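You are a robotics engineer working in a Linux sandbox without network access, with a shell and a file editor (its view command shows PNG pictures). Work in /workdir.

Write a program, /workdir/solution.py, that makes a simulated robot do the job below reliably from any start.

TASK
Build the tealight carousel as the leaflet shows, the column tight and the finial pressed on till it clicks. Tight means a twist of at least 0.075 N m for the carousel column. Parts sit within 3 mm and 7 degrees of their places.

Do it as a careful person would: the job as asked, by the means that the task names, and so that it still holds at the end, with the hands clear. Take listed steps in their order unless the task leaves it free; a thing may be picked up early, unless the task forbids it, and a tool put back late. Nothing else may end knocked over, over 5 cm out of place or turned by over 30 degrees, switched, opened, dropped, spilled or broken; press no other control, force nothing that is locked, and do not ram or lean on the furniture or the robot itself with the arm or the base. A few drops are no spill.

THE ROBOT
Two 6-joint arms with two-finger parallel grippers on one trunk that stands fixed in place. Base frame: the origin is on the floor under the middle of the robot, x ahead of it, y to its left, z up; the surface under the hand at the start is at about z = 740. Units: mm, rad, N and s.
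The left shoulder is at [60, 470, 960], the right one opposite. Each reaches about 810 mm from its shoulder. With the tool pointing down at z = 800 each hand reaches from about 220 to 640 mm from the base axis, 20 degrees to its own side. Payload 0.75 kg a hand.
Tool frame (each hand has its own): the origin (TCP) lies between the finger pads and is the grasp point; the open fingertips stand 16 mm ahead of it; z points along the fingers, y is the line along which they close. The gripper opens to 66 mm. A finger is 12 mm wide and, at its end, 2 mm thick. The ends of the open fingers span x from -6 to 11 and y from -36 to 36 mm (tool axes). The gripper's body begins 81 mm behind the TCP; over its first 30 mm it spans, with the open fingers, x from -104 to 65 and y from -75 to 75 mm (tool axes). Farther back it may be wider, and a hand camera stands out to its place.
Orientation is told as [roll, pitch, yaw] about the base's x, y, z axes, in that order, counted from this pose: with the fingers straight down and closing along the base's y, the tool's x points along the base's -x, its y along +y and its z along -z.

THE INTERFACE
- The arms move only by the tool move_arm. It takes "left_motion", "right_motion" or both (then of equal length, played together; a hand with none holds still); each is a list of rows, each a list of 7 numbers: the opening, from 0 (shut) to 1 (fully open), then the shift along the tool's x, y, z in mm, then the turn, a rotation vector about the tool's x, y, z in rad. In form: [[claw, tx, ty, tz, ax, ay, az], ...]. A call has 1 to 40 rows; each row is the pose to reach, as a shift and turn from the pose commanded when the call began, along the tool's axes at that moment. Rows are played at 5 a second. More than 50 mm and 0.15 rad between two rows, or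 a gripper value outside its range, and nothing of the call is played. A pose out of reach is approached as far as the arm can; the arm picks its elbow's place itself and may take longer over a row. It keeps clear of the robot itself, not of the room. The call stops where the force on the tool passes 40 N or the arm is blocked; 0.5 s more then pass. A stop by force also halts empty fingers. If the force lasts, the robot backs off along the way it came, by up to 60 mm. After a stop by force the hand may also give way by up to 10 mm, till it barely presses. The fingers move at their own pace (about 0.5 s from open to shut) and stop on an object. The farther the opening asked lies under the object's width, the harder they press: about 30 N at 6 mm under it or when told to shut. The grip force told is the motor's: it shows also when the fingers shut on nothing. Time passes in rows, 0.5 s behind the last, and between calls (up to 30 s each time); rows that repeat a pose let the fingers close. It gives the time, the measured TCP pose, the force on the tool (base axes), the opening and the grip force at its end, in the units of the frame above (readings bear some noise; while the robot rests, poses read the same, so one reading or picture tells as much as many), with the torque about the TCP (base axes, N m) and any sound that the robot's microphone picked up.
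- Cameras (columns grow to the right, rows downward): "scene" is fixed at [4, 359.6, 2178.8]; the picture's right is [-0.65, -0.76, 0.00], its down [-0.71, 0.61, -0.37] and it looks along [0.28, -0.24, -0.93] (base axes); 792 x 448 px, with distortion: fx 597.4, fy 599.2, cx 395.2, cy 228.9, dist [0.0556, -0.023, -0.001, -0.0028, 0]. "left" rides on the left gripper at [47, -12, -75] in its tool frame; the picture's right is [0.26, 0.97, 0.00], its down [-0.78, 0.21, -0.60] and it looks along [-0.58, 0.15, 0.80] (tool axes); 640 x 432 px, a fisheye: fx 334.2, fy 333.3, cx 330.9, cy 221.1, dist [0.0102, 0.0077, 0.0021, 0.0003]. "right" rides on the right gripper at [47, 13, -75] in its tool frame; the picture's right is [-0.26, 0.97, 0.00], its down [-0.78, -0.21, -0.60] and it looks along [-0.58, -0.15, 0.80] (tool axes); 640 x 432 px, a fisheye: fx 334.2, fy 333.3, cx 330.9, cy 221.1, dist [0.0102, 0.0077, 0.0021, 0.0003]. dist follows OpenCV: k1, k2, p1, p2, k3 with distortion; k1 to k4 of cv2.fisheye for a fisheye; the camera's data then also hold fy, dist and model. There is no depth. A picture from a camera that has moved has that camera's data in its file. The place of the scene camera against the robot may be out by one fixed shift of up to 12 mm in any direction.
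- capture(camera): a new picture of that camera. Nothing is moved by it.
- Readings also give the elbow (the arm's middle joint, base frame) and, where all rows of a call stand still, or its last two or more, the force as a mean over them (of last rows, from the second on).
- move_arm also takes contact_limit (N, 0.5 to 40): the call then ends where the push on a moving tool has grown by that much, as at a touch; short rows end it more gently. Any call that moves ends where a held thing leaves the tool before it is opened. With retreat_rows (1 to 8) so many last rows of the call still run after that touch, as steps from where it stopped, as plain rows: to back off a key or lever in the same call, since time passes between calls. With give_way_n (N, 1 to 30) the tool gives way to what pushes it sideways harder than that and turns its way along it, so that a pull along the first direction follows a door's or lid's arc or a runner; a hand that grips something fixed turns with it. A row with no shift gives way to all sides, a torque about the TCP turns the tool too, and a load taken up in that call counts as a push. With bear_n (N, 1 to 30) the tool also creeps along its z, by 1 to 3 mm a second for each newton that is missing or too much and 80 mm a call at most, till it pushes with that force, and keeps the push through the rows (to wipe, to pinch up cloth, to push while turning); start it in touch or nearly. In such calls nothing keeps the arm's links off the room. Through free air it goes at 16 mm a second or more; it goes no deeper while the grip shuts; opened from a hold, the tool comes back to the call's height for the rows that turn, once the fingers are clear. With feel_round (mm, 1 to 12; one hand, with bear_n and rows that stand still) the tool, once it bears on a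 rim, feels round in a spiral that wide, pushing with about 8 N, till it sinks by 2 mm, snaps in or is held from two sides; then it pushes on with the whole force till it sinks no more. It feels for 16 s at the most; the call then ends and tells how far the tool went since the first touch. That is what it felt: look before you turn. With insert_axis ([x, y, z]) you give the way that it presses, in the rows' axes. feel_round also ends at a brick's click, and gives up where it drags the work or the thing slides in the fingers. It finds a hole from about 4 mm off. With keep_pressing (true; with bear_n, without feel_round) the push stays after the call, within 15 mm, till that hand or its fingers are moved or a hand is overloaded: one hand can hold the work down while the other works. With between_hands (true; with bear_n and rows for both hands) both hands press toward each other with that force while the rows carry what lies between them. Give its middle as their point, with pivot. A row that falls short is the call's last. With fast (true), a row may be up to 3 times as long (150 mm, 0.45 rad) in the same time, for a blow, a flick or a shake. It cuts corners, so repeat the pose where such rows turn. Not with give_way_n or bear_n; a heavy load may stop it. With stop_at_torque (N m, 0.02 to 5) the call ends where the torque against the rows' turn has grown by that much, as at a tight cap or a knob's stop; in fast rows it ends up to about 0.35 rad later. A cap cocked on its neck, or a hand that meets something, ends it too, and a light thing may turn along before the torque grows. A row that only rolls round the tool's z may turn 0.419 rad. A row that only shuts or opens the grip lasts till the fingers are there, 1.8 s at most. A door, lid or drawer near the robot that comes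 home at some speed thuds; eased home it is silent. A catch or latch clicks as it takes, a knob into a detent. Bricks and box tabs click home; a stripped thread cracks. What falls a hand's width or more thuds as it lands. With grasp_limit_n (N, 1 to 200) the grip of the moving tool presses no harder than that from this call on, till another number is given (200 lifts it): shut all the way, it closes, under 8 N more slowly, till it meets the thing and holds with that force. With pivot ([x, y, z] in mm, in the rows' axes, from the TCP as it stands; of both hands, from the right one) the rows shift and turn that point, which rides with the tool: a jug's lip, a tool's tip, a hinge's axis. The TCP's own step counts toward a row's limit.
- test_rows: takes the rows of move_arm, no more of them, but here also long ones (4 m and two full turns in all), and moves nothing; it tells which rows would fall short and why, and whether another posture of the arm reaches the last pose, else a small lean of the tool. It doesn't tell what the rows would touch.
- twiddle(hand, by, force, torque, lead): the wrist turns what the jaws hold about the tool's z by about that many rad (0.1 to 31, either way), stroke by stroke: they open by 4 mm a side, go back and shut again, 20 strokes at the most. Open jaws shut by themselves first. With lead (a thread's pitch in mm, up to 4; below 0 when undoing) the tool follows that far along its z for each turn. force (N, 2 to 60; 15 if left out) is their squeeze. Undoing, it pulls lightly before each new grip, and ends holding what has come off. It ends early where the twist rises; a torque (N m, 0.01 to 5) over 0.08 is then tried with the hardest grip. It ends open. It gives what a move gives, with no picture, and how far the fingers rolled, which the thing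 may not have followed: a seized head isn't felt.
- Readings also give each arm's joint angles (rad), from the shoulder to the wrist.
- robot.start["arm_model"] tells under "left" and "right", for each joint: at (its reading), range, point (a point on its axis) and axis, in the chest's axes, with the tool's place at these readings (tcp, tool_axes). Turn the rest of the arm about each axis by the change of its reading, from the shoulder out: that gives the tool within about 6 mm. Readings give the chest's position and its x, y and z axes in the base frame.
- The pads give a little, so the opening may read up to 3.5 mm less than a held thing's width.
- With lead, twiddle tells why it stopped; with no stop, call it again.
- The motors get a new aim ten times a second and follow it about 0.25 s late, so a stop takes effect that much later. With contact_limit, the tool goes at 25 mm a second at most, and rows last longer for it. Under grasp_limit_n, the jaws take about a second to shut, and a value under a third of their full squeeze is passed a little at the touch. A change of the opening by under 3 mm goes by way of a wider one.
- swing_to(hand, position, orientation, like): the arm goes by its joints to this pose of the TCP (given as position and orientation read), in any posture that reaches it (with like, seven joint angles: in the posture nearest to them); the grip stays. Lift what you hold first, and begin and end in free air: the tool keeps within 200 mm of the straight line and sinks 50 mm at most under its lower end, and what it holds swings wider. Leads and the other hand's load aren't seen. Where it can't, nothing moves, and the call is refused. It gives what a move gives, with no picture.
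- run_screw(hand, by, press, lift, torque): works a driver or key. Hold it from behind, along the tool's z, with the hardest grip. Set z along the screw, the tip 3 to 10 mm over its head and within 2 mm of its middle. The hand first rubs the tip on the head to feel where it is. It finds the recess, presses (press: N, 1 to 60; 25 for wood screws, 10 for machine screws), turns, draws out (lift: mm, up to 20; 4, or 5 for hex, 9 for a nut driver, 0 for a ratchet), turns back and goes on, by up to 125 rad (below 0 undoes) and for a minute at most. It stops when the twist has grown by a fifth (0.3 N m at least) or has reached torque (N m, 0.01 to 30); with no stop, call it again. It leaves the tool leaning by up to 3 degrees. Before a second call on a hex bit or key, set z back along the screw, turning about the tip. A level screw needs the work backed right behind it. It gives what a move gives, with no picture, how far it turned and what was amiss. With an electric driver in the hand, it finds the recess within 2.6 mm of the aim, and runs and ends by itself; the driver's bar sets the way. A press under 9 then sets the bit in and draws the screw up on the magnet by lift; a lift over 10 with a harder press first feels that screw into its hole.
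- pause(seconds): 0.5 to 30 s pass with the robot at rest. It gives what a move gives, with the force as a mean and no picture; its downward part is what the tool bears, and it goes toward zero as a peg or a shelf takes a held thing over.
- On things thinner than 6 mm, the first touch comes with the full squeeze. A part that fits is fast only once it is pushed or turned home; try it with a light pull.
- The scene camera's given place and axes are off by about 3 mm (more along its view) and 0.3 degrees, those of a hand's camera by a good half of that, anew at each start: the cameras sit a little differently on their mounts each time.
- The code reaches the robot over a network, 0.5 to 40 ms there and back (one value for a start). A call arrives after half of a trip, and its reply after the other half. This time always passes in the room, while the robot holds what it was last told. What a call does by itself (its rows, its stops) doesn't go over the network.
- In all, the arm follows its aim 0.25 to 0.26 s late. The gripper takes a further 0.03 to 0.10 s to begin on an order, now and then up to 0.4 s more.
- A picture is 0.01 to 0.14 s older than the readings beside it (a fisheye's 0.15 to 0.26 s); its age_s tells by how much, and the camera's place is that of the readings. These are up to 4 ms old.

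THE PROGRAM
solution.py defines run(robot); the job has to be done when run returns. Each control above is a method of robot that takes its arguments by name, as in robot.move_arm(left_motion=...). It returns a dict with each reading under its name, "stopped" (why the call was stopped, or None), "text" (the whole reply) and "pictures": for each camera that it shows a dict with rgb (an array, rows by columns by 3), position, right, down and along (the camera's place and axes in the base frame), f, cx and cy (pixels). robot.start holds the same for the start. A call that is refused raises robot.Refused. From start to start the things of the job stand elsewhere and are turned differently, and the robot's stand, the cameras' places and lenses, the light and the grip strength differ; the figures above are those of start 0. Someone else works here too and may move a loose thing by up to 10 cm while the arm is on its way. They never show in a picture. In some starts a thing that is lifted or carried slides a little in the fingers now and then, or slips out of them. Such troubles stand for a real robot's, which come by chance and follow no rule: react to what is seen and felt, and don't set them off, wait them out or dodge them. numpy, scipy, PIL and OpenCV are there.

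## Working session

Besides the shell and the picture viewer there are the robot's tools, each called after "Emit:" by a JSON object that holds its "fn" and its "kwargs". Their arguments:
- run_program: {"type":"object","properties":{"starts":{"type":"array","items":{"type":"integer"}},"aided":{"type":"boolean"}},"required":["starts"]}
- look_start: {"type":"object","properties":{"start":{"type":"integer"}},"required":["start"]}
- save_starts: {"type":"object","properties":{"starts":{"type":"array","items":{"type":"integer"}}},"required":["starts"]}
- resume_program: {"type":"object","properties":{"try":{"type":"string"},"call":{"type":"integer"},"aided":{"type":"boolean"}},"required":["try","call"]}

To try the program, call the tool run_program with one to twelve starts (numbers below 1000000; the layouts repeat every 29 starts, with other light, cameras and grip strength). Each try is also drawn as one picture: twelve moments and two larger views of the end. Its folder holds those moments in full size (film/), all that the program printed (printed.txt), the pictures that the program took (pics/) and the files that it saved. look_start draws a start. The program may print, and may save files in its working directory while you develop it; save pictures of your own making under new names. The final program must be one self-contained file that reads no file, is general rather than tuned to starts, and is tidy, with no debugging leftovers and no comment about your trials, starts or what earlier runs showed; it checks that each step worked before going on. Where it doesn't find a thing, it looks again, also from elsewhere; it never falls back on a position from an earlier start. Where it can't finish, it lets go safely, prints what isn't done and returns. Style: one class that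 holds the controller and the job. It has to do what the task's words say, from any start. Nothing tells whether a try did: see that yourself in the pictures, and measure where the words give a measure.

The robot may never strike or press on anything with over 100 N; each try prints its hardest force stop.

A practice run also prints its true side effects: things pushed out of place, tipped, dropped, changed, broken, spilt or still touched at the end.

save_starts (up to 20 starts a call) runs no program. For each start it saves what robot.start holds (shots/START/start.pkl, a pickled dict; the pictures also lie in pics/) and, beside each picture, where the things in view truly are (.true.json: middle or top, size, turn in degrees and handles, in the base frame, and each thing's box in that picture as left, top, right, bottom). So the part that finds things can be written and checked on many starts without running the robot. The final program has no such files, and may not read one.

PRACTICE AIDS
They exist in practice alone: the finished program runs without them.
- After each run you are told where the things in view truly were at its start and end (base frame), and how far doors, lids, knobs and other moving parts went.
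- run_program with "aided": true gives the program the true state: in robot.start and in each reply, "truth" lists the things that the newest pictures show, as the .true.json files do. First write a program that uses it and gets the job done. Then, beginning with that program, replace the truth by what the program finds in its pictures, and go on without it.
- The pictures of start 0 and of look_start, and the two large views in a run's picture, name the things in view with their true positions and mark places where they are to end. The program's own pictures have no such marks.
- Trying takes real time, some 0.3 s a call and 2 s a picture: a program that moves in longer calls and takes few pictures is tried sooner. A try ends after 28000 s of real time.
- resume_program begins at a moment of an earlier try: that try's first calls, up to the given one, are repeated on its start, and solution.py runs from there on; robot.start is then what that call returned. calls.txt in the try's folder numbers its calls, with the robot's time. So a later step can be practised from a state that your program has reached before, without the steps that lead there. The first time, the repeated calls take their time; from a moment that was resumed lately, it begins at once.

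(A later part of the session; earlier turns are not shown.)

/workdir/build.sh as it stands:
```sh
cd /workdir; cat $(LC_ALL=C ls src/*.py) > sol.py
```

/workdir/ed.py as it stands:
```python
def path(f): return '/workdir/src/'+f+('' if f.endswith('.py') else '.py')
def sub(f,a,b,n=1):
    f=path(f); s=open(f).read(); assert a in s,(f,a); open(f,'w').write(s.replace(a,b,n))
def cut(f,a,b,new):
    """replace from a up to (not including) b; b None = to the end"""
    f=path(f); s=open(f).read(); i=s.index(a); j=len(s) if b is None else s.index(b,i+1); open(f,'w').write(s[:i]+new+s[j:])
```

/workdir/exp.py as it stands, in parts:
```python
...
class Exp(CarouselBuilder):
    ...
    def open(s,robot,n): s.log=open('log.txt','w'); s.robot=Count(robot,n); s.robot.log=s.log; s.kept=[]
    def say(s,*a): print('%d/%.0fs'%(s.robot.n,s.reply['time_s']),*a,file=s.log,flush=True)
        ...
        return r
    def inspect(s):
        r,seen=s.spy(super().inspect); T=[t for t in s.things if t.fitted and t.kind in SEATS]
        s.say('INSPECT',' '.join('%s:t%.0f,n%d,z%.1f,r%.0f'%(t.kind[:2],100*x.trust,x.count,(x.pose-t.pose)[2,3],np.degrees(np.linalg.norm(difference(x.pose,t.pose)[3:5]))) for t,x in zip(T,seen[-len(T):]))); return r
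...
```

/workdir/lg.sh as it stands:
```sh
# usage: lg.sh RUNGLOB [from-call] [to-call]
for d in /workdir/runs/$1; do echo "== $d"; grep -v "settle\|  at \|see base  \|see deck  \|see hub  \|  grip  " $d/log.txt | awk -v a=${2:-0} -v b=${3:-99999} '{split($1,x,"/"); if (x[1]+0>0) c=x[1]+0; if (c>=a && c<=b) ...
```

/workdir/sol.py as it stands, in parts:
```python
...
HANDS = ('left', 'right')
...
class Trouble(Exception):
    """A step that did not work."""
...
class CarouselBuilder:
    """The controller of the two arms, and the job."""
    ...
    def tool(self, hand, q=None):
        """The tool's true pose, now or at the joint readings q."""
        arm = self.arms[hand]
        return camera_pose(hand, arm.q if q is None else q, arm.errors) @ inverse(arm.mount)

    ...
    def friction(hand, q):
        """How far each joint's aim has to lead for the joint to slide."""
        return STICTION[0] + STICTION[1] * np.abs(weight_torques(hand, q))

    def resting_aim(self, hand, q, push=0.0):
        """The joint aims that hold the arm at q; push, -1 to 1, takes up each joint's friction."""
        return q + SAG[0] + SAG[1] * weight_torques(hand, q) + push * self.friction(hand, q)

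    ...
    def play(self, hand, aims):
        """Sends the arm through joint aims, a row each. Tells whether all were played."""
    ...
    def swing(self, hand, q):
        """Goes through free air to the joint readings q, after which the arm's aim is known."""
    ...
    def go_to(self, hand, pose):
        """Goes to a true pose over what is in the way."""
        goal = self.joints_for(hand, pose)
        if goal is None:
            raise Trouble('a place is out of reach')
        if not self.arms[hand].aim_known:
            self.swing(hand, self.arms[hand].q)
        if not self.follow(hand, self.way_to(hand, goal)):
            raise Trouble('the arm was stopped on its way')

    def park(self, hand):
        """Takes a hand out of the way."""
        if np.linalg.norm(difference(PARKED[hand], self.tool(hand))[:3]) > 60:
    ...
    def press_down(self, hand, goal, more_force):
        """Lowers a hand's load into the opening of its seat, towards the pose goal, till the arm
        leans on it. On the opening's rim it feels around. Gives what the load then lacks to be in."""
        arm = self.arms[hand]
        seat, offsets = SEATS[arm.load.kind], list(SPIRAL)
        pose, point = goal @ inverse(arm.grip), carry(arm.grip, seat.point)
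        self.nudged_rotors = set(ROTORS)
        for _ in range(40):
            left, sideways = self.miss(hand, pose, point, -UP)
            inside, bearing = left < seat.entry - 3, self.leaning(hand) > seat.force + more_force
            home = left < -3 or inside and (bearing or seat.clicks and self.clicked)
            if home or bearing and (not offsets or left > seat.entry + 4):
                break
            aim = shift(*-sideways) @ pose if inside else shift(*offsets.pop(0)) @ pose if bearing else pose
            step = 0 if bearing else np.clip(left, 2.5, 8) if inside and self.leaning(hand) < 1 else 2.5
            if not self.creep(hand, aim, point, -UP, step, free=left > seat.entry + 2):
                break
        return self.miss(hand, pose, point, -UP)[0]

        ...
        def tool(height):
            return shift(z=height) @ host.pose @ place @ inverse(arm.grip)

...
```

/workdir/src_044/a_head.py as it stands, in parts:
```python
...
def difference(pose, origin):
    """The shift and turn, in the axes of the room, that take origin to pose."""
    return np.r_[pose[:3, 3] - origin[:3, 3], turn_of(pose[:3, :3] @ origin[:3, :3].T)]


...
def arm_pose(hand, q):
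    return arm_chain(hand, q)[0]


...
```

View /workdir/runs/046_start2022/film.png

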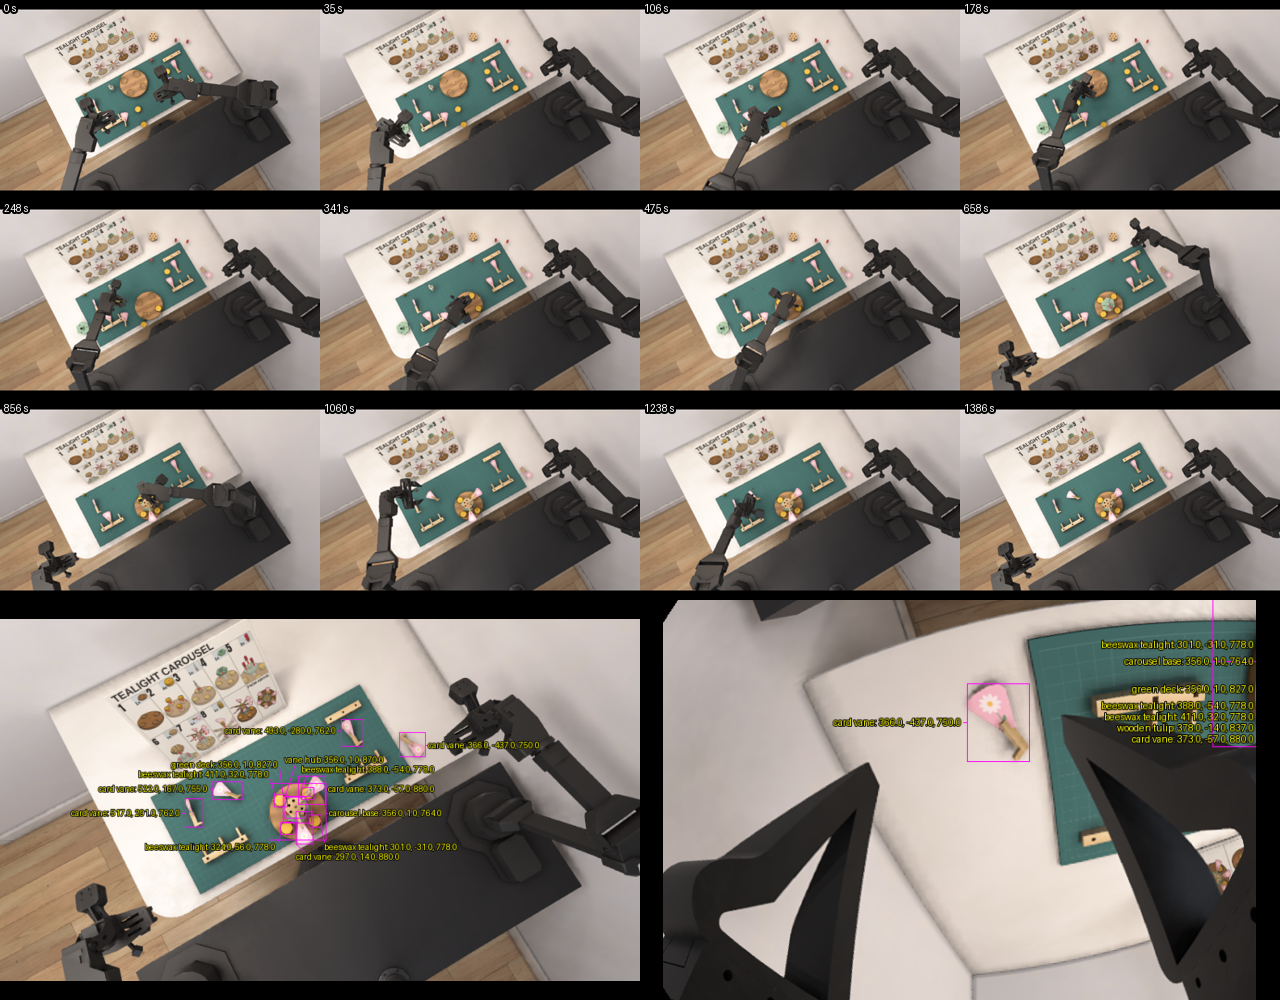

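```bash
cd /workdir && awk '$1>=576 && $1<=626' runs/046_start2022/play.txt | cut -c1-170; awk '$1>=674 && $1<=690' runs/046_start2022/play.txt | cut -c1-170; sed -n 578,592p runs/046_start2022/calls.txt | cut -c1-250; grep -n "^SAG\|^STICTION\|^JOINT_\|^NIMBLE\|^BLOCKED" sol.py
```

```text
577 l 1 5 -0.5877 0.3833 1.9214 -0.0103 0.8545 -0.5648 -0.0005 -0.0216 0.0016 -0.0011 0.0003 -0.0020 395.1 254.1 814.7 3.9 -3.0 -1.7 5.6
579 l 1 12 -0.9507 0.7548 0.8279 0.0027 1.5717 -1.7578 0.0017 -0.0235 -0.0029 0.0005 -0.0093 -0.0046 390.0 26.1 934.4 -3.2 4.2 -1.4 5.6
581 l 1 5 -0.9467 0.7533 0.8705 -0.0116 1.5196 -1.7660 0.0023 -0.0276 0.0018 -0.0005 -0.0034 0.0005 390.5 24.6 922.6 0.8 -1.9 0.0 5.6
582 l 1 2 -0.9465 0.7679 0.8595 -0.0093 1.5358 -1.7630 -0.0002 -0.0193 0.0004 0.0025 -0.0108 -0.0052 390.1 26.1 917.8 -6.5 9.6 -2.1 5.6
583 l 1 2 -0.9465 0.7690 0.8461 -0.0072 1.5424 -1.7652 0.0001 -0.0204 0.0029 0.0006 -0.0104 -0.0029 391.3 25.1 921.2 -5.7 8.5 -1.0 5.6
584 l 1 2 -0.9466 0.7689 0.8379 -0.0053 1.5511 -1.7654 0.0001 -0.0161 -0.0023 -0.0012 -0.0081 -0.0028 391.6 25.3 923.7 -5.7 9.0 -1.7 5.6
585 l 1 3 -0.9471 0.7780 0.8260 -0.0039 1.5583 -1.7580 0.0005 -0.0171 0.0014 -0.0027 -0.0086 -0.0104 392.0 24.7 922.3 -6.4 9.6 -1.0 5.6
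587 l 1 2 -0.9466 0.7865 0.8098 -0.0040 1.5659 -1.7636 -0.0005 -0.0212 0.0057 -0.0019 -0.0067 -0.0054 393.1 23.7 922.3 2.0 -1.9 1.5 5.6
588 l 1 2 -0.9468 0.7919 0.7921 -0.0102 1.5842 -1.7617 0.0002 -0.0220 0.0072 0.0029 -0.0111 -0.0069 391.9 23.1 924.7 -3.8 6.5 -0.5 5.6
589 l 1 2 -0.9465 0.7899 0.7954 -0.0096 1.5850 -1.7604 -0.0003 -0.0155 -0.0138 0.0033 0.0036 -0.0086 391.7 23.9 924.8 -6.6 9.1 -2.5 5.6
590 l 1 2 -0.9463 0.7989 0.7817 -0.0094 1.6000 -1.7583 -0.0002 -0.0200 0.0032 0.0031 -0.0120 -0.0104 391.5 24.4 924.0 -7.3 10.0 -1.5 5.6
591 l 1 2 -0.9462 0.7982 0.7793 -0.0072 1.6015 -1.7613 -0.0000 -0.0147 -0.0081 0.0009 -0.0038 -0.0073 392.0 24.5 925.1 -7.9 8.9 -2.0 5.6
592 l 1 2 -0.9466 0.8067 0.7672 -0.0062 1.6103 -1.7618 0.0004 -0.0187 0.0015 -0.0002 -0.0094 -0.0069 392.2 24.2 924.0 -6.0 9.6 -1.5 5.6
593 l 1 2 -0.9464 0.8117 0.7536 -0.0057 1.6210 -1.7637 -0.0002 -0.0193 0.0032 -0.0001 -0.0114 -0.0055 392.6 24.0 925.3 -6.0 10.6 -1.5 5.6
594 l 1 2 -0.9468 0.8177 0.7358 -0.0068 1.6346 -1.7591 0.0003 -0.0207 0.0072 0.0004 -0.0138 -0.0100 392.6 23.3 927.4 -7.4 9.4 -2.6 5.6
595 l 1 2 -0.9463 0.8181 0.7308 -0.0070 1.6393 -1.7617 -0.0004 -0.0166 -0.0055 0.0012 -0.0040 -0.0079 392.8 23.4 928.7 -2.6 4.2 -1.1 5.6
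596 l 1 2 -0.9464 0.8268 0.7137 -0.0067 1.6568 -1.7619 0.0001 -0.0208 0.0066 0.0001 -0.0158 -0.0073 392.5 23.8 929.0 -7.6 11.2 -2.3 5.6
597 l 1 2 -0.9469 0.8304 0.6989 -0.0082 1.6637 -1.7675 0.0005 -0.0199 0.0043 0.0017 -0.0104 -0.0020 392.7 22.5 931.4 -3.0 4.3 0.5 5.6
598 l 1 2 -0.9468 0.8342 0.6863 -0.0079 1.6724 -1.7614 -0.0002 -0.0192 0.0021 0.0028 -0.0062 -0.0087 393.2 22.2 933.0 0.2 1.3 0.8 5.6
599 l 1 2 -0.9466 0.8409 0.6686 -0.0071 1.6838 -1.7643 -0.0002 -0.0214 0.0073 0.0019 -0.0060 -0.0058 393.8 21.7 934.6 0.9 -0.8 0.1 5.6
600 l 1 2 -0.9470 0.8481 0.6430 -0.0068 1.7114 -1.7629 0.0004 -0.0241 0.0151 0.0013 -0.0183 -0.0072 393.0 22.5 938.3 -7.7 11.6 -2.7 5.6
601 l 1 2 -0.9465 0.8504 0.6261 -0.0066 1.7239 -1.7664 -0.0006 -0.0219 0.0064 0.0021 -0.0114 -0.0043 393.5 22.4 942.0 -7.1 9.8 -0.9 5.6
602 l 1 2 -0.9471 0.8551 0.6086 -0.0048 1.7391 -1.7630 0.0007 -0.0221 0.0071 -0.0009 -0.0124 -0.0074 393.4 22.6 944.6 -4.1 6.0 -0.9 5.6
603 l 1 2 -0.9467 0.8596 0.5929 -0.0080 1.7446 -1.7670 -0.0004 -0.0220 0.0052 0.0034 -0.0041 -0.0042 393.9 21.2 946.7 2.6 -3.6 1.0 5.6
604 l 1 2 -0.9471 0.8610 0.5882 -0.0054 1.7566 -1.7632 0.0004 -0.0190 -0.0057 0.0002 -0.0022 -0.0078 393.2 22.7 947.4 -4.5 5.4 -0.4 5.6
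605 l 1 2 -0.9467 0.8669 0.5724 -0.0059 1.7684 -1.7649 -0.0005 -0.0204 0.0054 0.0014 -0.0089 -0.0065 393.4 22.7 948.8 -2.9 4.2 -0.3 5.6
606 l 1 2 -0.9473 0.8752 0.5520 -0.0040 1.7810 -1.7653 0.0006 -0.0241 0.0100 -0.0017 -0.0095 -0.0058 393.8 22.2 950.2 -1.4 2.8 -0.4 5.6
607 l 1 2 -0.9471 0.8758 0.5412 -0.0049 1.7951 -1.7673 -0.0002 -0.0203 0.0004 0.0001 -0.0087 -0.0044 393.1 23.1 953.1 -6.8 9.2 -2.7 5.6
608 l 1 2 -0.9468 0.8958 0.4954 -0.0048 1.8250 -1.7681 -0.0003 -0.0357 0.0354 -0.0007 -0.0301 -0.0035 393.7 22.6 955.4 -7.0 11.2 -3.4 5.6
609 l 1 2 -0.9472 0.8985 0.4605 -0.0090 1.8430 -1.7645 0.0005 -0.0340 0.0245 0.0024 -0.0200 -0.0072 393.6 21.0 963.9 -6.5 7.4 -3.0 5.6
610 l 1 2 -0.9467 0.9231 0.3759 -0.0078 1.8962 -1.7660 -0.0006 -0.0540 0.0743 0.0026 -0.0489 -0.0063 394.3 21.1 974.6 -6.5 9.0 -2.5 5.6
611 l 1 2 -0.9468 0.9246 0.3300 -0.0082 1.9160 -1.7665 0.0002 -0.0511 0.0356 0.0017 -0.0199 -0.0061 394.9 20.0 986.7 4.7 -6.4 0.3 5.6
612 l 1 2 -0.9474 0.9351 0.2663 -0.0065 1.9554 -1.7648 0.0006 -0.0571 0.0535 0.0003 -0.0302 -0.0084 394.2 21.1 998.8 2.2 -3.2 -0.1 5.6
613 l 1 2 -0.9473 0.9265 0.2549 -0.0047 1.9665 -1.7681 -0.0001 -0.0441 0.0013 -0.0005 -0.0071 -0.0055 393.6 22.6 1006.7 1.7 -2.4 -2.7 5.6
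614 l 1 2 -0.9474 0.8955 0.2668 -0.0041 1.9623 -1.7641 0.0001 -0.0085 -0.0219 -0.0017 0.0060 -0.0098 392.6 24.2 1020.5 -0.7 2.1 0.1 5.6
615 l 1 2 -0.9469 0.9097 0.3030 -0.0098 1.9393 -1.7673 -0.0005 -0.0182 -0.0463 0.0036 0.0257 -0.0064 393.2 21.9 1002.6 3.3 -5.5 -0.2 5.6
616 l 1 2 -0.9480 0.9490 0.2410 -0.0090 1.9930 -1.7680 0.0011 -0.0529 0.0519 0.0025 -0.0376 -0.0056 390.8 24.5 998.2 -1.1 2.2 0.0 5.6
617 l 1 2 -0.9469 0.9285 0.2712 -0.0076 1.9669 -1.7687 -0.0011 -0.0279 -0.0403 0.0040 0.0163 -0.0052 392.5 23.6 1001.1 2.3 -1.8 -2.4 5.6
618 l 1 2 -0.9470 0.9359 0.2559 -0.0076 1.9749 -1.7689 0.0001 -0.0307 0.0053 0.0020 -0.0022 -0.0050 392.5 23.5 1001.3 0.8 -2.6 -2.6 5.6
619 l 1 2 -0.9475 0.9097 0.2780 -0.0030 1.9676 -1.7676 0.0005 0.0000 -0.0322 -0.0025 0.0143 -0.0062 392.0 25.2 1009.6 -1.7 2.1 -1.7 5.6
620 l 1 1 -0.9473 0.9044 0.2406 -0.0022 1.9860 -1.7672 -0.0002 -0.0182 0.0273 -0.0008 -0.0177 -0.0005 391.7 26.2 1022.8 -1.5 2.7 -0.1 5.6
621 l 1 3 -0.9483 0.8429 0.3264 0.0003 1.9347 -1.7663 0.0010 0.0274 -0.0958 -0.0025 0.0517 -0.0009 391.2 26.7 1032.8 5.1 -7.4 0.5 5.6
622 l 1 21 -0.9474 0.7310 0.8819 -0.0090 1.5126 -1.7690 0.0025 -0.0040 -0.0125 -0.0014 0.0056 0.0030 390.4 25.0 931.2 3.1 -5.6 0.8 5.6
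623 l 1 4 -0.9477 0.7300 0.8927 -0.0036 1.5008 -1.7645 0.0003 0.0091 -0.0214 -0.0006 0.0140 -0.0041 391.2 25.5 928.5 -2.5 3.1 0.0 5.6
624 l 1 4 -0.9476 0.7129 0.8506 -0.0036 1.5448 -1.7667 -0.0001 -0.0075 -0.0152 -0.0000 0.0050 0.0017 391.3 25.4 950.5 0.1 0.7 -2.1 5.6
626 l 1 18 -0.0911 -0.4540 2.2026 -0.0116 1.3851 -0.0840 -0.0081 0.0019 -0.0092 0.0154 0.0068 -0.0113 291.1 448.6 1002.3 3.3 -0.1 1.3 5.6
674 l 1 13 -0.4967 0.4919 1.8248 -0.7041 0.4157 -0.5207 0.0008 -0.0066 -0.0046 0.0251 -0.0003 -0.0225 495.2 184.4 823.5 0.9 -0.4 -1.0 20.7
676 l 1 5 -0.5081 0.5380 1.8143 -0.7808 0.3723 -0.4443 0.0032 0.0004 -0.0136 0.0266 0.0028 -0.0297 498.3 176.9 808.2 -1.7 0.1 -0.1 20.7
677 l 1 4 -0.5072 0.5460 1.8049 -0.7844 0.3778 -0.4482 0.0017 -0.0043 -0.0064 0.0289 -0.0030 -0.0248 499.5 175.7 806.9 -1.7 1.3 -1.0 20.7
678 l 1 4 -0.5080 0.5478 1.8060 -0.7815 0.3764 -0.4531 0.0025 -0.0061 -0.0075 0.0260 -0.0016 -0.0199 498.9 175.9 805.6 -1.2 2.0 0.1 20.7
679 l 1 4 -0.5072 0.5478 1.8076 -0.7913 0.3810 -0.4431 0.0017 -0.0060 -0.0092 0.0359 -0.0061 -0.0299 497.9 175.7 805.3 -2.3 1.8 -0.1 20.7
680 l 1 4 -0.5077 0.5487 1.8050 -0.7754 0.3768 -0.4544 0.0022 -0.0070 -0.0066 0.0199 -0.0018 -0.0186 499.2 176.3 805.2 -2.5 2.2 -0.7 20.7
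681 l 1 6 -0.5168 0.6094 1.7584 -0.8157 0.3607 -0.4241 -0.0009 -0.0040 -0.0054 0.0334 -0.0049 -0.0295 506.6 166.9 790.0 -0.5 0.2 -1.2 20.7
682 l 1 4 -0.5170 0.6105 1.7576 -0.7969 0.3600 -0.4374 -0.0007 -0.0050 -0.0050 0.0147 -0.0040 -0.0162 506.6 167.9 789.0 0.1 0.3 -0.6 20.7
683 l 1 4 -0.5172 0.6105 1.7611 -0.8099 0.3599 -0.4289 -0.0005 -0.0050 -0.0085 0.0277 -0.0039 -0.0247 505.5 167.7 788.4 -1.7 0.9 -0.8 20.7
684 l 1 4 -0.5170 0.6119 1.7587 -0.8063 0.3589 -0.4371 -0.0006 -0.0064 -0.0061 0.0241 -0.0029 -0.0165 506.3 167.7 788.3 -1.5 1.0 -0.3 20.7
685 l 1 4 -0.5176 0.6110 1.7611 -0.8105 0.3588 -0.4330 -0.0001 -0.0055 -0.0086 0.0282 -0.0028 -0.0206 505.5 167.6 788.1 0.0 -1.0 -0.7 20.7
686 l 1 4 -0.5173 0.6118 1.7590 -0.8055 0.3628 -0.4380 -0.0004 -0.0063 -0.0064 0.0232 -0.0068 -0.0156 505.4 167.5 788.0 -0.1 0.1 0.2 20.7
687 l 1 4 -0.5181 0.6115 1.7605 -0.8095 0.3581 -0.4353 0.0004 -0.0060 -0.0080 0.0272 -0.0021 -0.0183 505.6 167.4 788.0 -1.2 1.2 1.6 20.7
688 l 1 7 -0.4929 0.4670 1.8479 -0.7855 0.4058 -0.4469 0.0025 -0.0109 -0.0041 0.0363 -0.0034 -0.0345 493.8 183.1 832.6 1.4 -0.2 -2.2 20.7
689 l 1 5 -0.3909 0.5696 1.7185 -0.8819 0.6731 -0.2946 0.0023 -0.0044 -0.0142 0.0283 0.0073 -0.0208 503.5 191.0 820.7 -0.4 0.5 -0.8 20.7
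578 874.7 s capture
579 878.1 s move_arm
580 878.4 s capture
581 880.9 s move_arm
582 881.8 s move_arm
583 882.8 s move_arm
584 883.7 s move_arm
585 884.8 s move_arm
586 885.1 s capture
587 886.8 s move_arm
588 887.7 s move_arm
589 888.6 s move_arm
590 889.5 s move_arm
591 890.5 s move_arm
592 891.4 s move_arm
27:JOINT_LOW = np.array([-3.05, -1.81, 0.03, -3.05, -1.83, -3.05])
28:JOINT_HIGH = np.array([3.05, 1.22, 3.10, 3.05, 2.19, 3.05])
34:SAG = np.array([[0, -1.2, -4.2, 0, 0.5, 0], [0, -2.67, -1.8, -14.8, -9.5, 0]]) / 1000
35:STICTION = np.array([[4.0, 0.5, 7.5, 1.8, 2.0, 5.5], [0, 1.75, 0, 0, 0, 0]]) / 1000
42:BLOCKED = 7.0
43:NIMBLE = [1, 3, 4, 5]
```

```bash
cd /workdir && cat > t28.py <<'E'
from vw import *
import glob,sys
np.set_printoptions(precision=1,suppress=True,linewidth=200)
s=CarouselBuilder.__new__(CarouselBuilder)
def rows(d):
    for l in open(d+'/play.txt'):
        x=l.split(); h={'l':'left','r':'right'}[x[1]]; q=np.array(x[4:10],float); aim=q+np.array(x[10:16],float)
        yield int(x[0]),h,int(x[2]),int(x[3]),q,aim,np.array(x[16:19],float)
if __name__=='__main__':
  for n,h,ok,k,q,aim,p in rows(sys.argv[1]):
    if k>=10 and h[0]==sys.argv[2] and n<700:
        r=aim-s.resting_aim(h,q)
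        print(n,k,'q3 %.2f'%q[2],r*1000,'fr',(s.friction(h,q)*1000)[1].round(1),'pose',difference(arm_pose(h,aim),arm_pose(h,s.resting_aim(h,q)))*[1,1,1,1000,1000,1000])
E
python3 t28.py runs/046_start2022 l; grep -v "move_arm\|capture" runs/046_start2022/calls.txt; sed -n 1,60p src/a_head.py
```

```text
4 10 q3 1.45 [ 2.4 -1.   3.2 -0.7 -6.1  1.1] fr 11.7 pose [ 0.7  0.8 -0.5 -2.  -3.5  1.4]
7 26 q3 1.38 [ 2.   0.5  1.4 -6.7 -1.1  7.3] fr 13.2 pose [-0.2  0.7 -1.6  2.6  7.5 -1.8]
9 17 q3 1.66 [ 2.6  0.4 -0.  -0.5 -4.5  1.2] fr 10.3 pose [ 1.3  0.4 -0.1 -2.5 -3.3  1.5]
17 13 q3 1.17 [ 2.8  3.2 -6.2 -2.  -0.4  4. ] fr 13.3 pose [ 1.6 -0.5  0.3 -2.9 -0.2 -1. ]
20 33 q3 2.20 [ 3.2  1.8  1.7  1.5 -3.1  5.3] fr 4.1 pose [ 0.4  1.  -0.9  1.5  0.3 -2.4]
38 18 q3 1.62 [-1.3 -0.6  2.2  2.4  2.5 -3.1] fr 10.9 pose [-0.7  0.8 -0.1  4.6 -0.2  1.3]
41 23 q3 1.63 [ 0.7  1.   0.2 -1.3 -7.3 -0.4] fr 11.1 pose [ 0.8 -1.1 -0.5 -5.7 -2.6  1.5]
43 14 q3 2.20 [ 5.6 -1.6  2.3 -0.7 -4.   8.4] fr 4.1 pose [ 0.2  1.1 -0.3 -1.  -3.1 -2.7]
52 17 q3 1.64 [  6.7  10.3 -11.1  -1.7   0.1   2. ] fr 12.6 pose [ 4.1 -0.1 -1.8 -1.3  0.2  5.7]
69 20 q3 1.53 [ 0.9 -2.1  3.1 -1.9 -1.5  2.7] fr 12.1 pose [-0.4  0.6 -0.1 -0.3  2.1 -1.5]
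71 15 q3 1.73 [ 1.1 -1.1  0.6 -2.1  0.4  2. ] fr 11.0 pose [-0.1  0.2  0.4 -1.8  0.1 -0. ]
73 12 q3 1.30 [-1.   1.1 -0.2  1.1 -5.1 -3.7] fr 14.8 pose [ 0.4 -0.5 -0.2 -1.7 -2.1  3.5]
85 33 q3 1.75 [-14.4  -2.2  -0.5  16.2   9.  -17.4] fr 12.8 pose [ -7.5  -3.5   0.3   5.    4.7 -14.3]
90 17 q3 2.20 [ 5.1 -4.6  9.3  1.1 -7.7  5.8] fr 4.1 pose [-0.9  1.4 -1.7  0.8 -3.1 -0.9]
119 16 q3 1.29 [ 3.3  2.7 -0.9  1.2 -2.8 -0.7] fr 14.0 pose [ 1.5  1.2 -1.1  0.3 -1.4  3.5]
149 19 q3 2.20 [-2.2 -1.   1.   1.4 -1.2 -4.9] fr 4.1 pose [-0.1 -0.2 -0.1  1.2 -1.2  2.5]
176 18 q3 1.72 [ 4.9 -0.8  3.3  2.2  0.4  0.8] fr 11.9 pose [ 1.7  2.2 -0.4  3.5 -0.4  2.9]
188 35 q3 1.29 [ 1.3  0.5  2.  -1.6 -2.2  8.9] fr 14.2 pose [ 0.1  0.5 -0.9  1.4  1.4 -7.1]
206 28 q3 1.37 [ 2.   0.6  4.3 -1.6 -6.7  0.4] fr 13.7 pose [ 0.5  0.8 -1.3 -2.1 -0.9  2.4]
210 11 q3 1.34 [-0.4 14.4  1.9 -0.7 -1.1 -6.8] fr 14.4 pose [-1.9  0.8 -9.2  4.9 15.2  6. ]
218 11 q3 1.46 [ 3.1  1.3  5.1  1.4 -7.6 -2.2] fr 13.3 pose [ 1.6  1.4 -2.  -0.  -1.2  5.9]
234 10 q3 1.49 [-0.9 -4.8  9.4  3.3 -3.8  1.1] fr 12.6 pose [-1.   1.5 -0.6  2.8 -2.6 -2.3]
237 34 q3 0.92 [ -0.7  -4.1  16.   -0.6 -17.7  -4.5] fr 15.1 pose [-0.5 -0.2 -2.5 -5.3 -2.5  3.7]
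341 25 q3 1.88 [-3.2 -2.6  7.   6.  -0.4 -6.7] fr 10.7 pose [-1.9  0.3 -0.2  5.4  0.5 -0.8]
354 35 q3 1.34 [-1.2 -5.4 11.5  2.9 -8.  -1.3] fr 13.2 pose [-0.8  1.1 -0.8  0.6 -3.   1.4]
378 18 q3 2.20 [  5.  -10.9   4.7  -1.    0.    3.5] fr 4.2 pose [-1.6  1.1  1.  -1.6 -6.1  1.7]
506 14 q3 1.58 [ 2.1  0.7  2.7 -0.  -2.4 -0.5] fr 12.3 pose [ 0.2  1.  -1.   1.1  0.7  3. ]
518 35 q3 1.20 [-1.8 -5.4 12.  -0.9 -2.2  0.7] fr 13.6 pose [-2.1  1.6 -1.   3.7  2.8 -2.7]
538 35 q3 2.19 [ 1.9 -7.1  9.7  1.  -8.   1.1] fr 4.2 pose [-1.1  0.7 -1.3  0.4 -5.4  0.6]
568 11 q3 1.95 [-0.2  3.3  5.  -3.2 -9.3 -1.2] fr 10.2 pose [-0.7 -0.2 -2.4 -2.6  0.5  3.1]
579 12 q3 0.83 [ 1.7 -0.5  7.6  0.5 -9.9 -4.6] fr 14.8 pose [ 1.1  0.2 -2.  -2.  -1.9  6.3]
622 21 q3 0.88 [ 2.5 18.8 -1.9 -1.3  5.2  3. ] fr 14.7 pose [ 0.3  1.4 -9.8 17.2 13.9 -0.5]
626 18 q3 2.20 [ -8.1   8.5   1.3  15.5   6.4 -11.3] fr 4.1 pose [-1.1  1.4 -2.3 16.6 14.7  0.6]
632 18 q3 0.85 [  4.8  28.  -11.4  -0.2   9.2  -2.7] fr 14.6 pose [  2.2   1.4 -11.9  20.8  15.3   7.4]
635 18 q3 2.21 [-21.6   7.8  -4.1  15.7  10.7 -23.4] fr 4.1 pose [-0.9 -1.6 -0.5 16.4 13.1 -0.9]
641 18 q3 0.85 [  1.4  28.1 -14.2   1.9   9.8  -8.1] fr 14.7 pose [  1.3   0.2 -11.1  20.2  12.7   9.4]
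644 18 q3 2.20 [-14.3   5.5   5.3  19.9   5.7 -17.8] fr 4.1 pose [-2.1  0.9 -2.8 20.7 14.7  0.2]
650 18 q3 0.83 [ 6.6 20.7 -1.5 -3.7  1.7 -0.2] fr 14.7 pose [  2.2   1.8 -10.9  14.8  15.2   6.7]
656 18 q3 2.21 [-12.2  13.4  -3.1  17.3   8.2 -14.5] fr 4.0 pose [-0.2  0.7 -2.1 18.5 16.8 -0.6]
662 18 q3 0.85 [  3.7  25.6 -13.5   1.   16.6  -4. ] fr 14.7 pose [  1.3   2.  -10.1  23.8  16.2   7.5]
664 14 q3 1.67 [ -1.4  17.2  -0.3  23.6  -1.3 -12.3] fr 12.8 pose [ -2.8   2.7 -10.6  22.3  13.9  -5.7]
665 10 q3 1.66 [ -0.7  15.4   1.7  33.5   2.2 -21.1] fr 13.0 pose [ -4.5   4.  -10.8  26.3  19.1  -7.7]
669 18 q3 1.36 [-1.4 21.6 -6.4  7.3  6.4  1. ] fr 12.6 pose [ 0.3  0.7 -8.6 17.9 13.9 -4.1]
672 25 q3 1.21 [-1.9 11.8  3.7 17.6  0.  -8.5] fr 13.8 pose [-0.9  2.2 -9.3 21.2 13.4  1.8]
674 13 q3 1.82 [  0.8  12.1   4.9  27.1   0.8 -22.5] fr 12.0 pose [-2.9  3.8 -8.8 19.2 16.2  1.3]
2 1.9 s swing_to
3 3.6 s swing_to
"""Builds the tealight carousel of the leaflet.

All places are in mm in a frame that is parallel to the robot's base frame and
pinned to the cutting mat, whose printed grid tells each hand camera where it
truly is. Poses are 4 x 4 matrices.
"""
import time
from itertools import product
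from types import SimpleNamespace as Record

import cv2
import numpy as np
from numpy.linalg import inv as inverse
from scipy.spatial import ConvexHull, cKDTree
from scipy.spatial.transform import Rotation

cv2.setNumThreads(1)

# ------------------------------------------------------------------ the robot
HANDS = ('left', 'right')
SIDE = {'left': 1, 'right': -1}
OTHER = {'left': 'right', 'right': 'left'}
SHOULDER = {h: np.array([60.0, 470.0 * SIDE[h], 960.0]) for h in HANDS}
UPPER_ARM = np.array([60.0, 0.0, 300.0])
FOREARM = 300.0
HAND_LENGTH = 199.7
JOINT_LOW = np.array([-3.05, -1.81, 0.03, -3.05, -1.83, -3.05])
JOINT_HIGH = np.array([3.05, 1.22, 3.10, 3.05, 2.19, 3.05])
FULL_OPENING = 66.0
PICTURE_AGE = .25
DOWN = np.diag([-1.0, 1.0, -1.0])
UP = np.array([0.0, 0.0, 1.0])
# How far a joint rests from its aim, in rad: a fixed part and a part per N m of weight.
SAG = np.array([[0, -1.2, -4.2, 0, 0.5, 0], [0, -2.67, -1.8, -14.8, -9.5, 0]]) / 1000
STICTION = np.array([[4.0, 0.5, 7.5, 1.8, 2.0, 5.5], [0, 1.75, 0, 0, 0, 0]]) / 1000
# Spread of the unknowns that take an arm's readings to its camera's true pose: joint
# zeros, joint play, bending, the shoulder's shift and tilt, the camera's shift and turn.
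ARM_SPREAD = np.r_[.02, .015, .015, .06, .06, .07, [.0012] * 6, .0003, .002, .004, .004,
                   10, 10, 4, .008, .008, [1.0] * 3, [.004] * 3]
PLAY = slice(6, 12)
# By how many mm the aim lies too deep when a hand that goes down has met something.
BLOCKED = 7.0
NIMBLE = [1, 3, 4, 5]
ROLL = np.eye(6)[5]

# ------------------------------------------------------------------- the room
TABLE_Z = 740.0
MAT_Z = 748.0
MAT_HALF = np.array([174.0, 390.0])
GRID = 20.0


class Trouble(Exception):
    """A step that did not work."""


# ------------------------------------------------------------------- geometry
def unit(v):
    v = np.asarray(v, float)
    return v / (np.linalg.norm(v, axis=-1, keepdims=True) + 1e-12)
```

```bash
cd /workdir && cat > t29.py <<'E'
from t28 import *
allr=[]
for d in sorted(glob.glob('runs/04[36]_start*')):
    R=list(rows(d)); out=[]
    for H in HANDS:
        X=[(n,difference(arm_pose(h,aim),arm_pose(h,s.resting_aim(h,q))),(aim-s.resting_aim(h,q)),q) for n,h,ok,k,q,aim,p in R if k>=12 and h==H]
        allr+=[(n,*r,q[2]) for n,_,r,q in X]
        for part in np.array_split(np.arange(len(X)),3):
            m=np.median([X[i][1] for i in part],0); out.append('%4.1f %4.1f %4.1f r%2.0f|'%(*m[:3],1000*np.linalg.norm(m[3:])))
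        out.append('  ')
    print(d[5:],''.join(out))
A=np.array(allr)
for lo,hi in((.5,1),(1,1.3),(1.3,1.7),(1.7,2.5)):
    for a,b in((0,150),(150,2000)):
        m=(A[:,7]>lo)&(A[:,7]<=hi)&(A[:,0]>a)&(A[:,0]<=b)
        if m.sum(): print(lo,hi,a,m.sum(),'elbow',np.percentile(A[m,3]*1000,[5,25,50,75,95]),'shoulder',np.percentile(A[m,2]*1000,[5,25,50,75,95]))
E
python3 t29.py; awk '$1>=83 && $1<=90' runs/046_start2022/play.txt | cut -c1-170
```

```text
043_start1036 -0.2  0.2 -0.5 r 2| 0.1 -0.5 -0.6 r 2|-0.6  0.0 -0.2 r 5|  -0.6 -0.1 -0.4 r 1|-0.4  0.3 -0.7 r 1|-0.3  0.3 -0.1 r 3|  
043_start1037 -0.1  0.4  0.1 r 1|-0.2  0.7 -0.5 r 0| 1.3  0.5  0.3 r 3|  -0.5  0.3 -0.5 r 1| 0.1  0.2 -0.2 r 1|-0.3 -0.3 -0.3 r 1|  
043_start1038  0.4  0.6 -0.2 r 4| 0.6 -0.1 -1.0 r 2| 0.3  0.3 -1.0 r 2|  -0.2  0.1 -0.5 r 2|-1.0  0.1  0.0 r 2|-0.5  0.2  0.8 r 3|  
043_start1039  0.1 -0.1  0.1 r 1| 0.8  0.2 -1.0 r 2| 0.4 -0.1 -0.8 r 3|   0.8 -0.5 -0.5 r 1| 1.0 -1.4 -1.5 r 2| 1.0 -0.9 -1.3 r 2|  
043_start1040 -0.1  0.4 -0.1 r 2|-0.5 -0.3  0.5 r 1|-1.0 -0.1 -0.3 r 3|   0.2  0.0 -0.2 r 1|-0.1  0.6 -0.9 r 1| 0.7  0.3 -0.5 r 1|  
043_start1041  0.8  0.1  0.1 r 2|-1.0 -0.3 -1.2 r 2|-0.3 -1.0 -0.2 r 2|   0.2  0.2 -0.2 r 1|-0.6  0.3 -0.3 r 2|-0.6  0.1  1.1 r 3|  
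043_start1042 -0.3  0.2 -0.1 r 2|-0.3 -0.4 -1.6 r 2|-0.6  0.3 -0.0 r 1|  -0.0 -0.8  0.1 r 2|-0.2  0.5  0.3 r 3|-0.2  0.0 -0.7 r 2|  
043_start1043  0.0  0.3 -0.7 r 1|-0.4  0.2 -0.4 r 2| 0.7 -0.7 -0.2 r 1|  -0.1 -0.2 -0.5 r 1|-0.4  0.3 -1.2 r 2|-0.4  0.6 -0.0 r 3|  
043_start1044  0.2  0.2 -0.2 r 2|-0.0 -0.2 -0.9 r 3|-0.2  0.3 -0.8 r 4|  -0.4 -0.2 -0.1 r 1|-0.2 -0.3 -0.3 r 2|-0.1  0.6  1.5 r 4|  
043_start1045  0.2 -0.4 -0.3 r 2| 0.4  0.4 -0.6 r 1| 0.7  0.2 -0.0 r 3|  -0.8 -0.2  0.1 r 1|-0.5 -0.0 -0.6 r 3|-0.6 -0.2 -0.2 r 3|  
043_start1046  0.1 -0.4 -0.4 r 2| 1.1 -0.5 -0.7 r 3| 0.8 -0.7 -0.5 r 2|  -0.7 -0.2 -0.3 r 3|-1.3 -0.5 -0.7 r 4|-2.3  0.8 -0.1 r 5|  
043_start1047  0.2  0.3 -0.5 r 1|-1.0  0.3 -1.4 r 1| 0.0 -0.1 -0.7 r 2|   0.3  0.3 -0.6 r 1| 0.3 -0.6  0.2 r 2|-0.0 -0.4  1.3 r 3|  
046_start2013  0.1 -0.2 -0.0 r 2| 0.4  0.2 -0.6 r 2| 0.8  0.8 -0.8 r 2|  -0.7  0.3 -0.2 r 2|-1.2 -0.6 -0.8 r 2|-0.8 -0.6  0.2 r 2|  
046_start2014  0.7  0.3  0.1 r 1| 0.2  0.7 -0.8 r 2|-0.8 -0.0 -0.7 r 1|  -0.5 -0.9 -0.3 r 1|-0.1 -0.4 -1.2 r 2| 0.7  0.2  0.1 r 3|  
046_start2015 -0.2  0.4 -0.8 r 2| 0.1 -0.2  0.5 r 1| 0.4 -0.6  0.6 r 2|   0.1 -0.7 -0.1 r 2|-1.2  0.2 -0.9 r 3|-1.5  0.2 -0.1 r 5|  
046_start2016  0.3  0.4 -0.1 r 2| 1.0  0.2 -0.0 r 0| 1.0 -0.1  0.4 r 3|   0.1 -0.6  0.1 r 1| 0.2 -0.6  0.1 r 3| 0.1 -0.7  0.7 r 0|  
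046_start2017 -0.2  0.6 -0.6 r 3| 0.2  0.0 -1.0 r 3|-0.1  0.5  0.1 r 4|   0.2 -0.2 -0.3 r 2| 0.1  0.7 -0.2 r 4|-0.4  1.0 -1.2 r 3|  
046_start2018  0.2  0.3 -0.3 r 1|-0.8  0.2 -0.5 r 2|-0.8 -0.4 -1.0 r 1|   0.2 -0.0  0.2 r 1|-0.1  0.3 -0.2 r 4| 0.3  0.6  0.4 r 3|  
046_start2019  0.6  0.3  0.1 r 2|-0.8 -0.1  0.9 r 3|-0.0  0.4  0.7 r 1|  -0.2 -0.4 -0.5 r 2|-0.8  0.6 -0.7 r 2|-0.9  0.1  0.3 r 2|  
046_start2020  0.6 -0.1 -1.0 r 4|-0.0  0.0 -1.8 r 2| 1.0  1.7 -1.3 r 1|  -0.3  0.2 -0.7 r 1|-0.4 -0.3 -0.1 r 3|-0.0  0.1  0.3 r 3|  
046_start2021  0.3  1.4 -0.6 r 2|-1.2  0.7  0.4 r 1|-0.4 -0.4  1.0 r 1|  -0.4 -0.2 -0.1 r 1|-0.2 -0.0  0.6 r 4|-1.0  0.0  0.2 r 3|  
046_start2022  0.3  0.5 -0.3 r 1|-0.6  0.9 -1.3 r 3|-1.7  3.5 -9.3 r25|  -0.3 -0.3 -0.3 r 2| 0.6  1.0 -0.3 r 3| 0.3 -0.6  0.3 r 2|  
046_start2023 -0.1  0.1 -0.1 r 2| 1.3 -0.2  0.2 r 4| 0.6 -1.1  0.4 r 2|   0.5  0.2 -0.2 r 3|-0.3  0.1 -0.2 r 3|-0.4 -0.2  0.2 r 2|  
046_start2034 -0.1  0.0  0.2 r 2| 0.1 -0.8 -0.3 r 2|-0.7 -0.2 -0.4 r 2|  -0.4 -0.8 -0.3 r 1| 0.6  0.7 -2.0 r 3| 0.1 -0.1 -0.9 r 1|  
0.5 1 150 139 elbow [-14.2  -7.5  -1.9   4.9  13.5] shoulder [-6.7 -0.9  2.5  5.8 13.6]
1 1.3 0 99 elbow [-8.2 -2.6 -0.6  3.1 11.2] shoulder [-5.  -1.6  0.3  2.6  6.5]
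1 1.3 150 244 elbow [-12.7  -5.5  -1.    3.4  11.8] shoulder [-6.6 -1.6  0.9  4.7  8.7]
1.3 1.7 0 272 elbow [-9.  -2.4  0.1  3.   6.4] shoulder [-4.3 -1.7  0.4  1.9  7. ]
1.3 1.7 150 418 elbow [-9.8 -3.8 -0.4  2.6  8.3] shoulder [-5.4 -1.7  0.7  3.   8. ]
1.7 2.5 0 133 elbow [-2.3  0.6  2.7  5.1  8.8] shoulder [-6.7 -3.9 -2.   0.6  3.4]
1.7 2.5 150 446 elbow [-5.5 -0.7  2.6  5.   9.1] shoulder [-7.9 -4.3 -0.9  2.1  7.8]
83 l 1 2 -0.6942 0.9261 1.1342 -0.4505 0.5594 0.7193 0.0000 -0.0142 -0.0087 -0.0072 -0.0087 -0.0021 539.7 21.4 789.0 -4.2 4.4 1.9 22.0
85 l 1 33 -0.9832 0.6283 1.7513 -0.3938 0.1607 0.4634 -0.0144 -0.0222 -0.0098 0.0158 0.0061 -0.0174 366.4 7.8 788.9 1.3 -0.2 -0.4 7.4
86 l 1 1 -0.9822 0.6285 1.7510 -0.4239 0.1634 0.4940 -0.0010 -0.0202 -0.0090 0.0297 -0.0056 -0.0305 365.9 7.5 788.9 0.9 -2.1 -0.1 7.4
88 l 1 7 -0.9774 0.4871 1.8615 -0.3556 0.1940 0.4294 0.0002 -0.0226 -0.0051 0.0121 -0.0031 -0.0123 354.0 29.8 824.8 2.8 -3.2 -2.0 20.9
90 l 1 17 -0.1012 -0.4418 2.1962 0.0018 1.3995 -0.0975 0.0051 -0.0114 -0.0011 0.0011 -0.0071 0.0058 290.6 448.8 1001.7 1.9 0.0 0.2 20.9
```

```bash
cd /workdir && python3 - <<'E'
from ed import sub,cut
sub('d_plan','''        """Goes to a true pose over what is in the way."""''','''        """Goes to a true pose over what is in the way. Rows are steps from the last aim, so
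        their errors add up; a swing on the spot sets the aim anew."""''')
sub('d_plan','''            raise Trouble('the arm was stopped on its way')
''','''            raise Trouble('the arm was stopped on its way')
        with suppress(self.robot.Refused):
            self.swing(hand, goal)
''')
sub('a_head','''import time
''','''import time
from contextlib import suppress
''')
sub('e_hand','''            if home or bearing and (not offsets or left > seat.entry + 4):''','''            if home or left > seat.entry + 15 or bearing and (not offsets or left > seat.entry + 4):''')
s=open('exp.py').read()
s=s.replace('''    def inspect(s):''','''    def swing(s,h,q):
        t=s.reply['time_s']; p=s.tool(h); q0=s.arms[h].q
        try: super().swing(h,q)
        except s.robot.Refused as e: s.say('SWING REFUSED',h,q,e); raise
        with open('swing.txt','a') as f: print(s.robot.n,h[0],'%.1f'%(s.reply['time_s']-t),*['%.1f'%x for x in difference(s.tool(h),p)*D],*['%.1f'%x for x in 1000*(s.arms[h].q-q)],'%.2f'%q[2],file=f)
    def inspect(s):''',1)
open('exp.py','w').write(s)
E
sh build.sh; grep -n "MARK.*finial" runs/046_start2016/log.txt; W=200 sh lg.sh 046_start2016 790 | head -40; grep "SEAT vane\|INSPECT\|pressed" runs/046_start2023/log.txt | tail -15 | cut -c1-260;  grep -B6 -A12 "not fully in" runs/046_start2020/log.txt | cut -c1-220
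```

```text
342:791/1248s MARK m23 ['finial'] try 0
349:805/1272s MARK m24 ['finial'] try 1
355:817/1287s MARK m25 ['finial'] try 2
== /workdir/runs/046_start2016
791/1248s   turned hub -6
791/1248s   SEAT vane [ 0.1  0.2  0.3 -2.2  1.2  0.4] t0.80 a0.88 s0.77 n132 [o180]
791/1248s MARK m23 ['finial'] try 0
791/1248s PICK finial left lean 36 w17 cost 10.6 open 31 [741. 401. 739.] roll 1 
794/1259s   (off grid)
794/1259s   see finial  [-1.   1.  -0.5 -0.3  0.5  0.1] t0.70 a0.89 s0.61 n66 [o181]
805/1272s TROUBLE Trouble('the fingers do not get round the finial')
805/1272s MARK m24 ['finial'] try 1
805/1272s PICK finial left lean 24 w17 cost 12.0 open 31 [740. 402. 739.] roll 1 
807/1275s   (off grid)
807/1275s   see finial  [ 0.9 -0.9  0.5 -0.5  1.6  0.2] t0.70 a1.00 s0.55 n60 [o182]
817/1287s TROUBLE Trouble('a place is out of reach')
817/1287s MARK m25 ['finial'] try 2
817/1287s PICK finial left lean 48 w17 cost 12.5 open 31 [741. 401. 739.] roll 0 
819/1294s   see finial  [-0.  -0.6  0.2 -0.3  0.2  0.1] t0.73 a0.82 s0.73 n66 [o183]
834/1310s   (off grid)
   !! 845 move_arm {'heard': 'snap'}
845/1325s   pressed left 1.1 12.6(0.8;-2) 11.1(0.7;-0) 8.8(0.6;-1) 6.9(0.2;-1) 2.0(0.3;2) 1.1(0.4;3)
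849/1329s   see deck NO [-0.  0. -0.  0.  0. -0.] t0.35 a1.00 s0.23 n9 [o187]
849/1329s   SEAT finial [-0.2 -0.   1.   1.3 -0.5  1.2] t0.79 a1.00 s0.72 n48 [o189]
849/1329s MARK m26 [] try 0
856/1349s   see deck NO [ 0.   0.   0.  -0.   0.   1.1] t0.32 a0.25 s0.43 n96 [o194]
856/1349s   see hub NO [-0.1  0.  -0.   0.  -0.  -2.4] t0.26 a0.09 s0.90 n81 [o195]
859/1357s INSPECT te:t64,n180,z1.1,r2 te:t79,n156,z-1.0,r3 te:t69,n65,z0.3,r3 te:t72,n115,z-0.6,r4 de:t68,n268,z-0.0,r1 hu:t88,n254,z0.3,r1 tu:t79,n94,z0.6,r1 tu:t76,n121,z0.8,r1 tu:t0,n1,z0.1,r0 co:t
482/695s   pressed left 0.6 32.9(0.9;-1) 28.3(0.9;-3) 26.8(0.6;-2) 19.8(0.3;-1) 12.4(0.9;-1) 5.0(0.3;0) 0.6(0.3;0) 0.6(0.1;3) 0.6(0.3;5)
535/798s   pressed left 0.3 16.1(0.2;1) 13.0(0.8;1) 10.5(0.4;-0) 1.7(0.5;-0) 0.6(0.7;2) 0.3(0.2;4) 0.3(0.2;6)
539/802s   SEAT vane [-0.2  0.7 -2.  -3.2 -4.1 -0.5] t0.78 a0.83 s0.78 n118 [o113]
566/842s   pressed left 0.4 14.7(0.4;-1) 12.9(0.4;-0) 10.0(0.4;-1) 3.3(0.4;1) 0.8(0.5;2) 0.4(0.4;3) 0.4(0.4;6)
570/845s   SEAT vane [ 0.2 -0.3  0.8 -6.1 -2.3 -0.5] t0.63 a0.62 s0.68 n117 [o125]
595/880s   pressed left -0.5 13.9(0.7;1) 10.5(1.4;0) 1.7(0.4;-0) -0.4(0.1;-0) -0.3(0.5;2) -0.4(0.1;4) -0.5(0.2;7)
599/884s   SEAT vane [-0.3 -0.1 -1.2  2.  -3.1 -1.1] t0.83 a0.88 s0.84 n129 [o137]
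624/920s   pressed left 0.2 14.7(1.0;1) 11.8(0.3;2) 10.7(0.8;3) 7.3(0.9;3) 3.7(0.5;2) 0.4(0.1;1) 0.2(0.4;2) 0.2(0.1;5)
628/924s   SEAT vane [-0.   0.4  0.2 -3.8 -2.3 -0.4] t0.79 a0.87 s0.76 n152 [o149]
658/968s   pressed left -0.1 13.9(1.1;-3) 13.3(0.5;-1) 10.5(1.0;-0) 1.6(1.0;0) 0.2(1.3;1) 0.1(0.6;3) -0.1(0.4;5)
662/972s   SEAT vane [-0.1 -0.4  0.3  1.2  2.1 -0.3] t0.85 a0.92 s0.82 n135 [o161]
688/1011s   pressed left 5.0 11.3(1.2;1) 11.3(1.3;1) 9.4(1.4;2) 7.0(1.0;3) 5.5(0.4;4) 5.0(0.5;7)
694/1016s   SEAT vane [ 0.7 -0.2  2.  -2.6  2.1  0. ] t0.75 a0.80 s0.74 n167 [o174]
716/1046s   pressed left 0.8 11.9(0.5;1) 8.1(0.9;-1) 7.0(1.0;1) 1.9(0.5;4) 0.8(1.1;4)
731/1086s INSPECT te:t80,n113,z-2.4,r3 te:t78,n119,z-3.2,r3 te:t82,n93,z-2.1,r4 de:t74,n252,z-0.2,r0 hu:t88,n260,z-0.1,r1 tu:t61,n53,z0.7,r0 tu:t65,n36,z0.1,r1 tu:t80,n71,z0.5,r1 co:t0,n0,z0.0,r0 fi:t79,n153,z0.9,r0 va:t84,n468,z2.2,r3 va:t77,n578,z0.8,r3 va:t
692/1044s   see base  [-0.8  0.4 -0.  -0.  -0.   0. ] t0.86 a0.84 s0.94 n113 [o165]
692/1044s   see deck  [ 0.1 -0.1  0.   0.   0.  -0. ] t0.75 a0.84 s0.73 n92 [o166]
692/1044s   see hub  [ 0.1 -0.  -0.  -0.  -0.  -0.1] t0.91 a0.94 s0.95 n118 [o167]
695/1052s   see base  [ 0.8  0.   0.   0.   0.  -0. ] t0.88 a0.94 s0.94 n54 [o168]
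695/1052s   see deck  [-0.1  0.1  0.   0.   0.   0. ] t0.76 a0.90 s0.71 n75 [o169]
695/1052s   see hub  [-0.   0.1  0.  -0.  -0.   0. ] t0.90 a0.92 s0.95 n117 [o170]
695/1052s TROUBLE Trouble('the vane is not fully in')
695/1052s MARK m18 ['vane'] try 1
695/1052s PICK vane right lean 12 w7 cost 8.7 open 21 [386.  -1. 884.] roll 3 
697/1057s   see vane  [-0.4  0.7 -0.1 -0.5 -0.4 -0.3] t0.74 a0.77 s0.74 n154 [o171]
699/1060s    settle 1 -0.4 0.4 turn [-0.  -0.3  0.6] trim [-0.1  0.6]
706/1067s    settle 7 -2.8 1.4 turn [0.8 0.1 0.3] trim [-1.3  3.6]
706/1067s   at [-0.8 -0.6 -2.9 -0.8 -0.1 -0.3]
713/1074s   pressed left 1.1 2.0(1.0;2) 1.4(1.1;3) 1.2(0.5;2) 1.0(0.3;5) 1.1(0.0;7) 1.1(0.1;9)
717/1078s   see base  [ 0.1 -0.3  0.  -0.  -0.   0. ] t0.91 a0.97 s0.95 n72 [o172]
717/1078s   see deck NO [ 0.1  0.1  0.  -0.   0.   0.2] t0.00 a1.00 s0.00 n7 [o173]
717/1078s   see hub  [ 0. -0. -0. -0.  0.  0.] t0.92 a0.97 s0.95 n77 [o174]
717/1078s   turned hub 4
717/1078s   SEAT vane [ 0.1  0.   1.1  1.6  1.6 -0.3] t0.68 a0.70 s0.72 n78 [o175]
```

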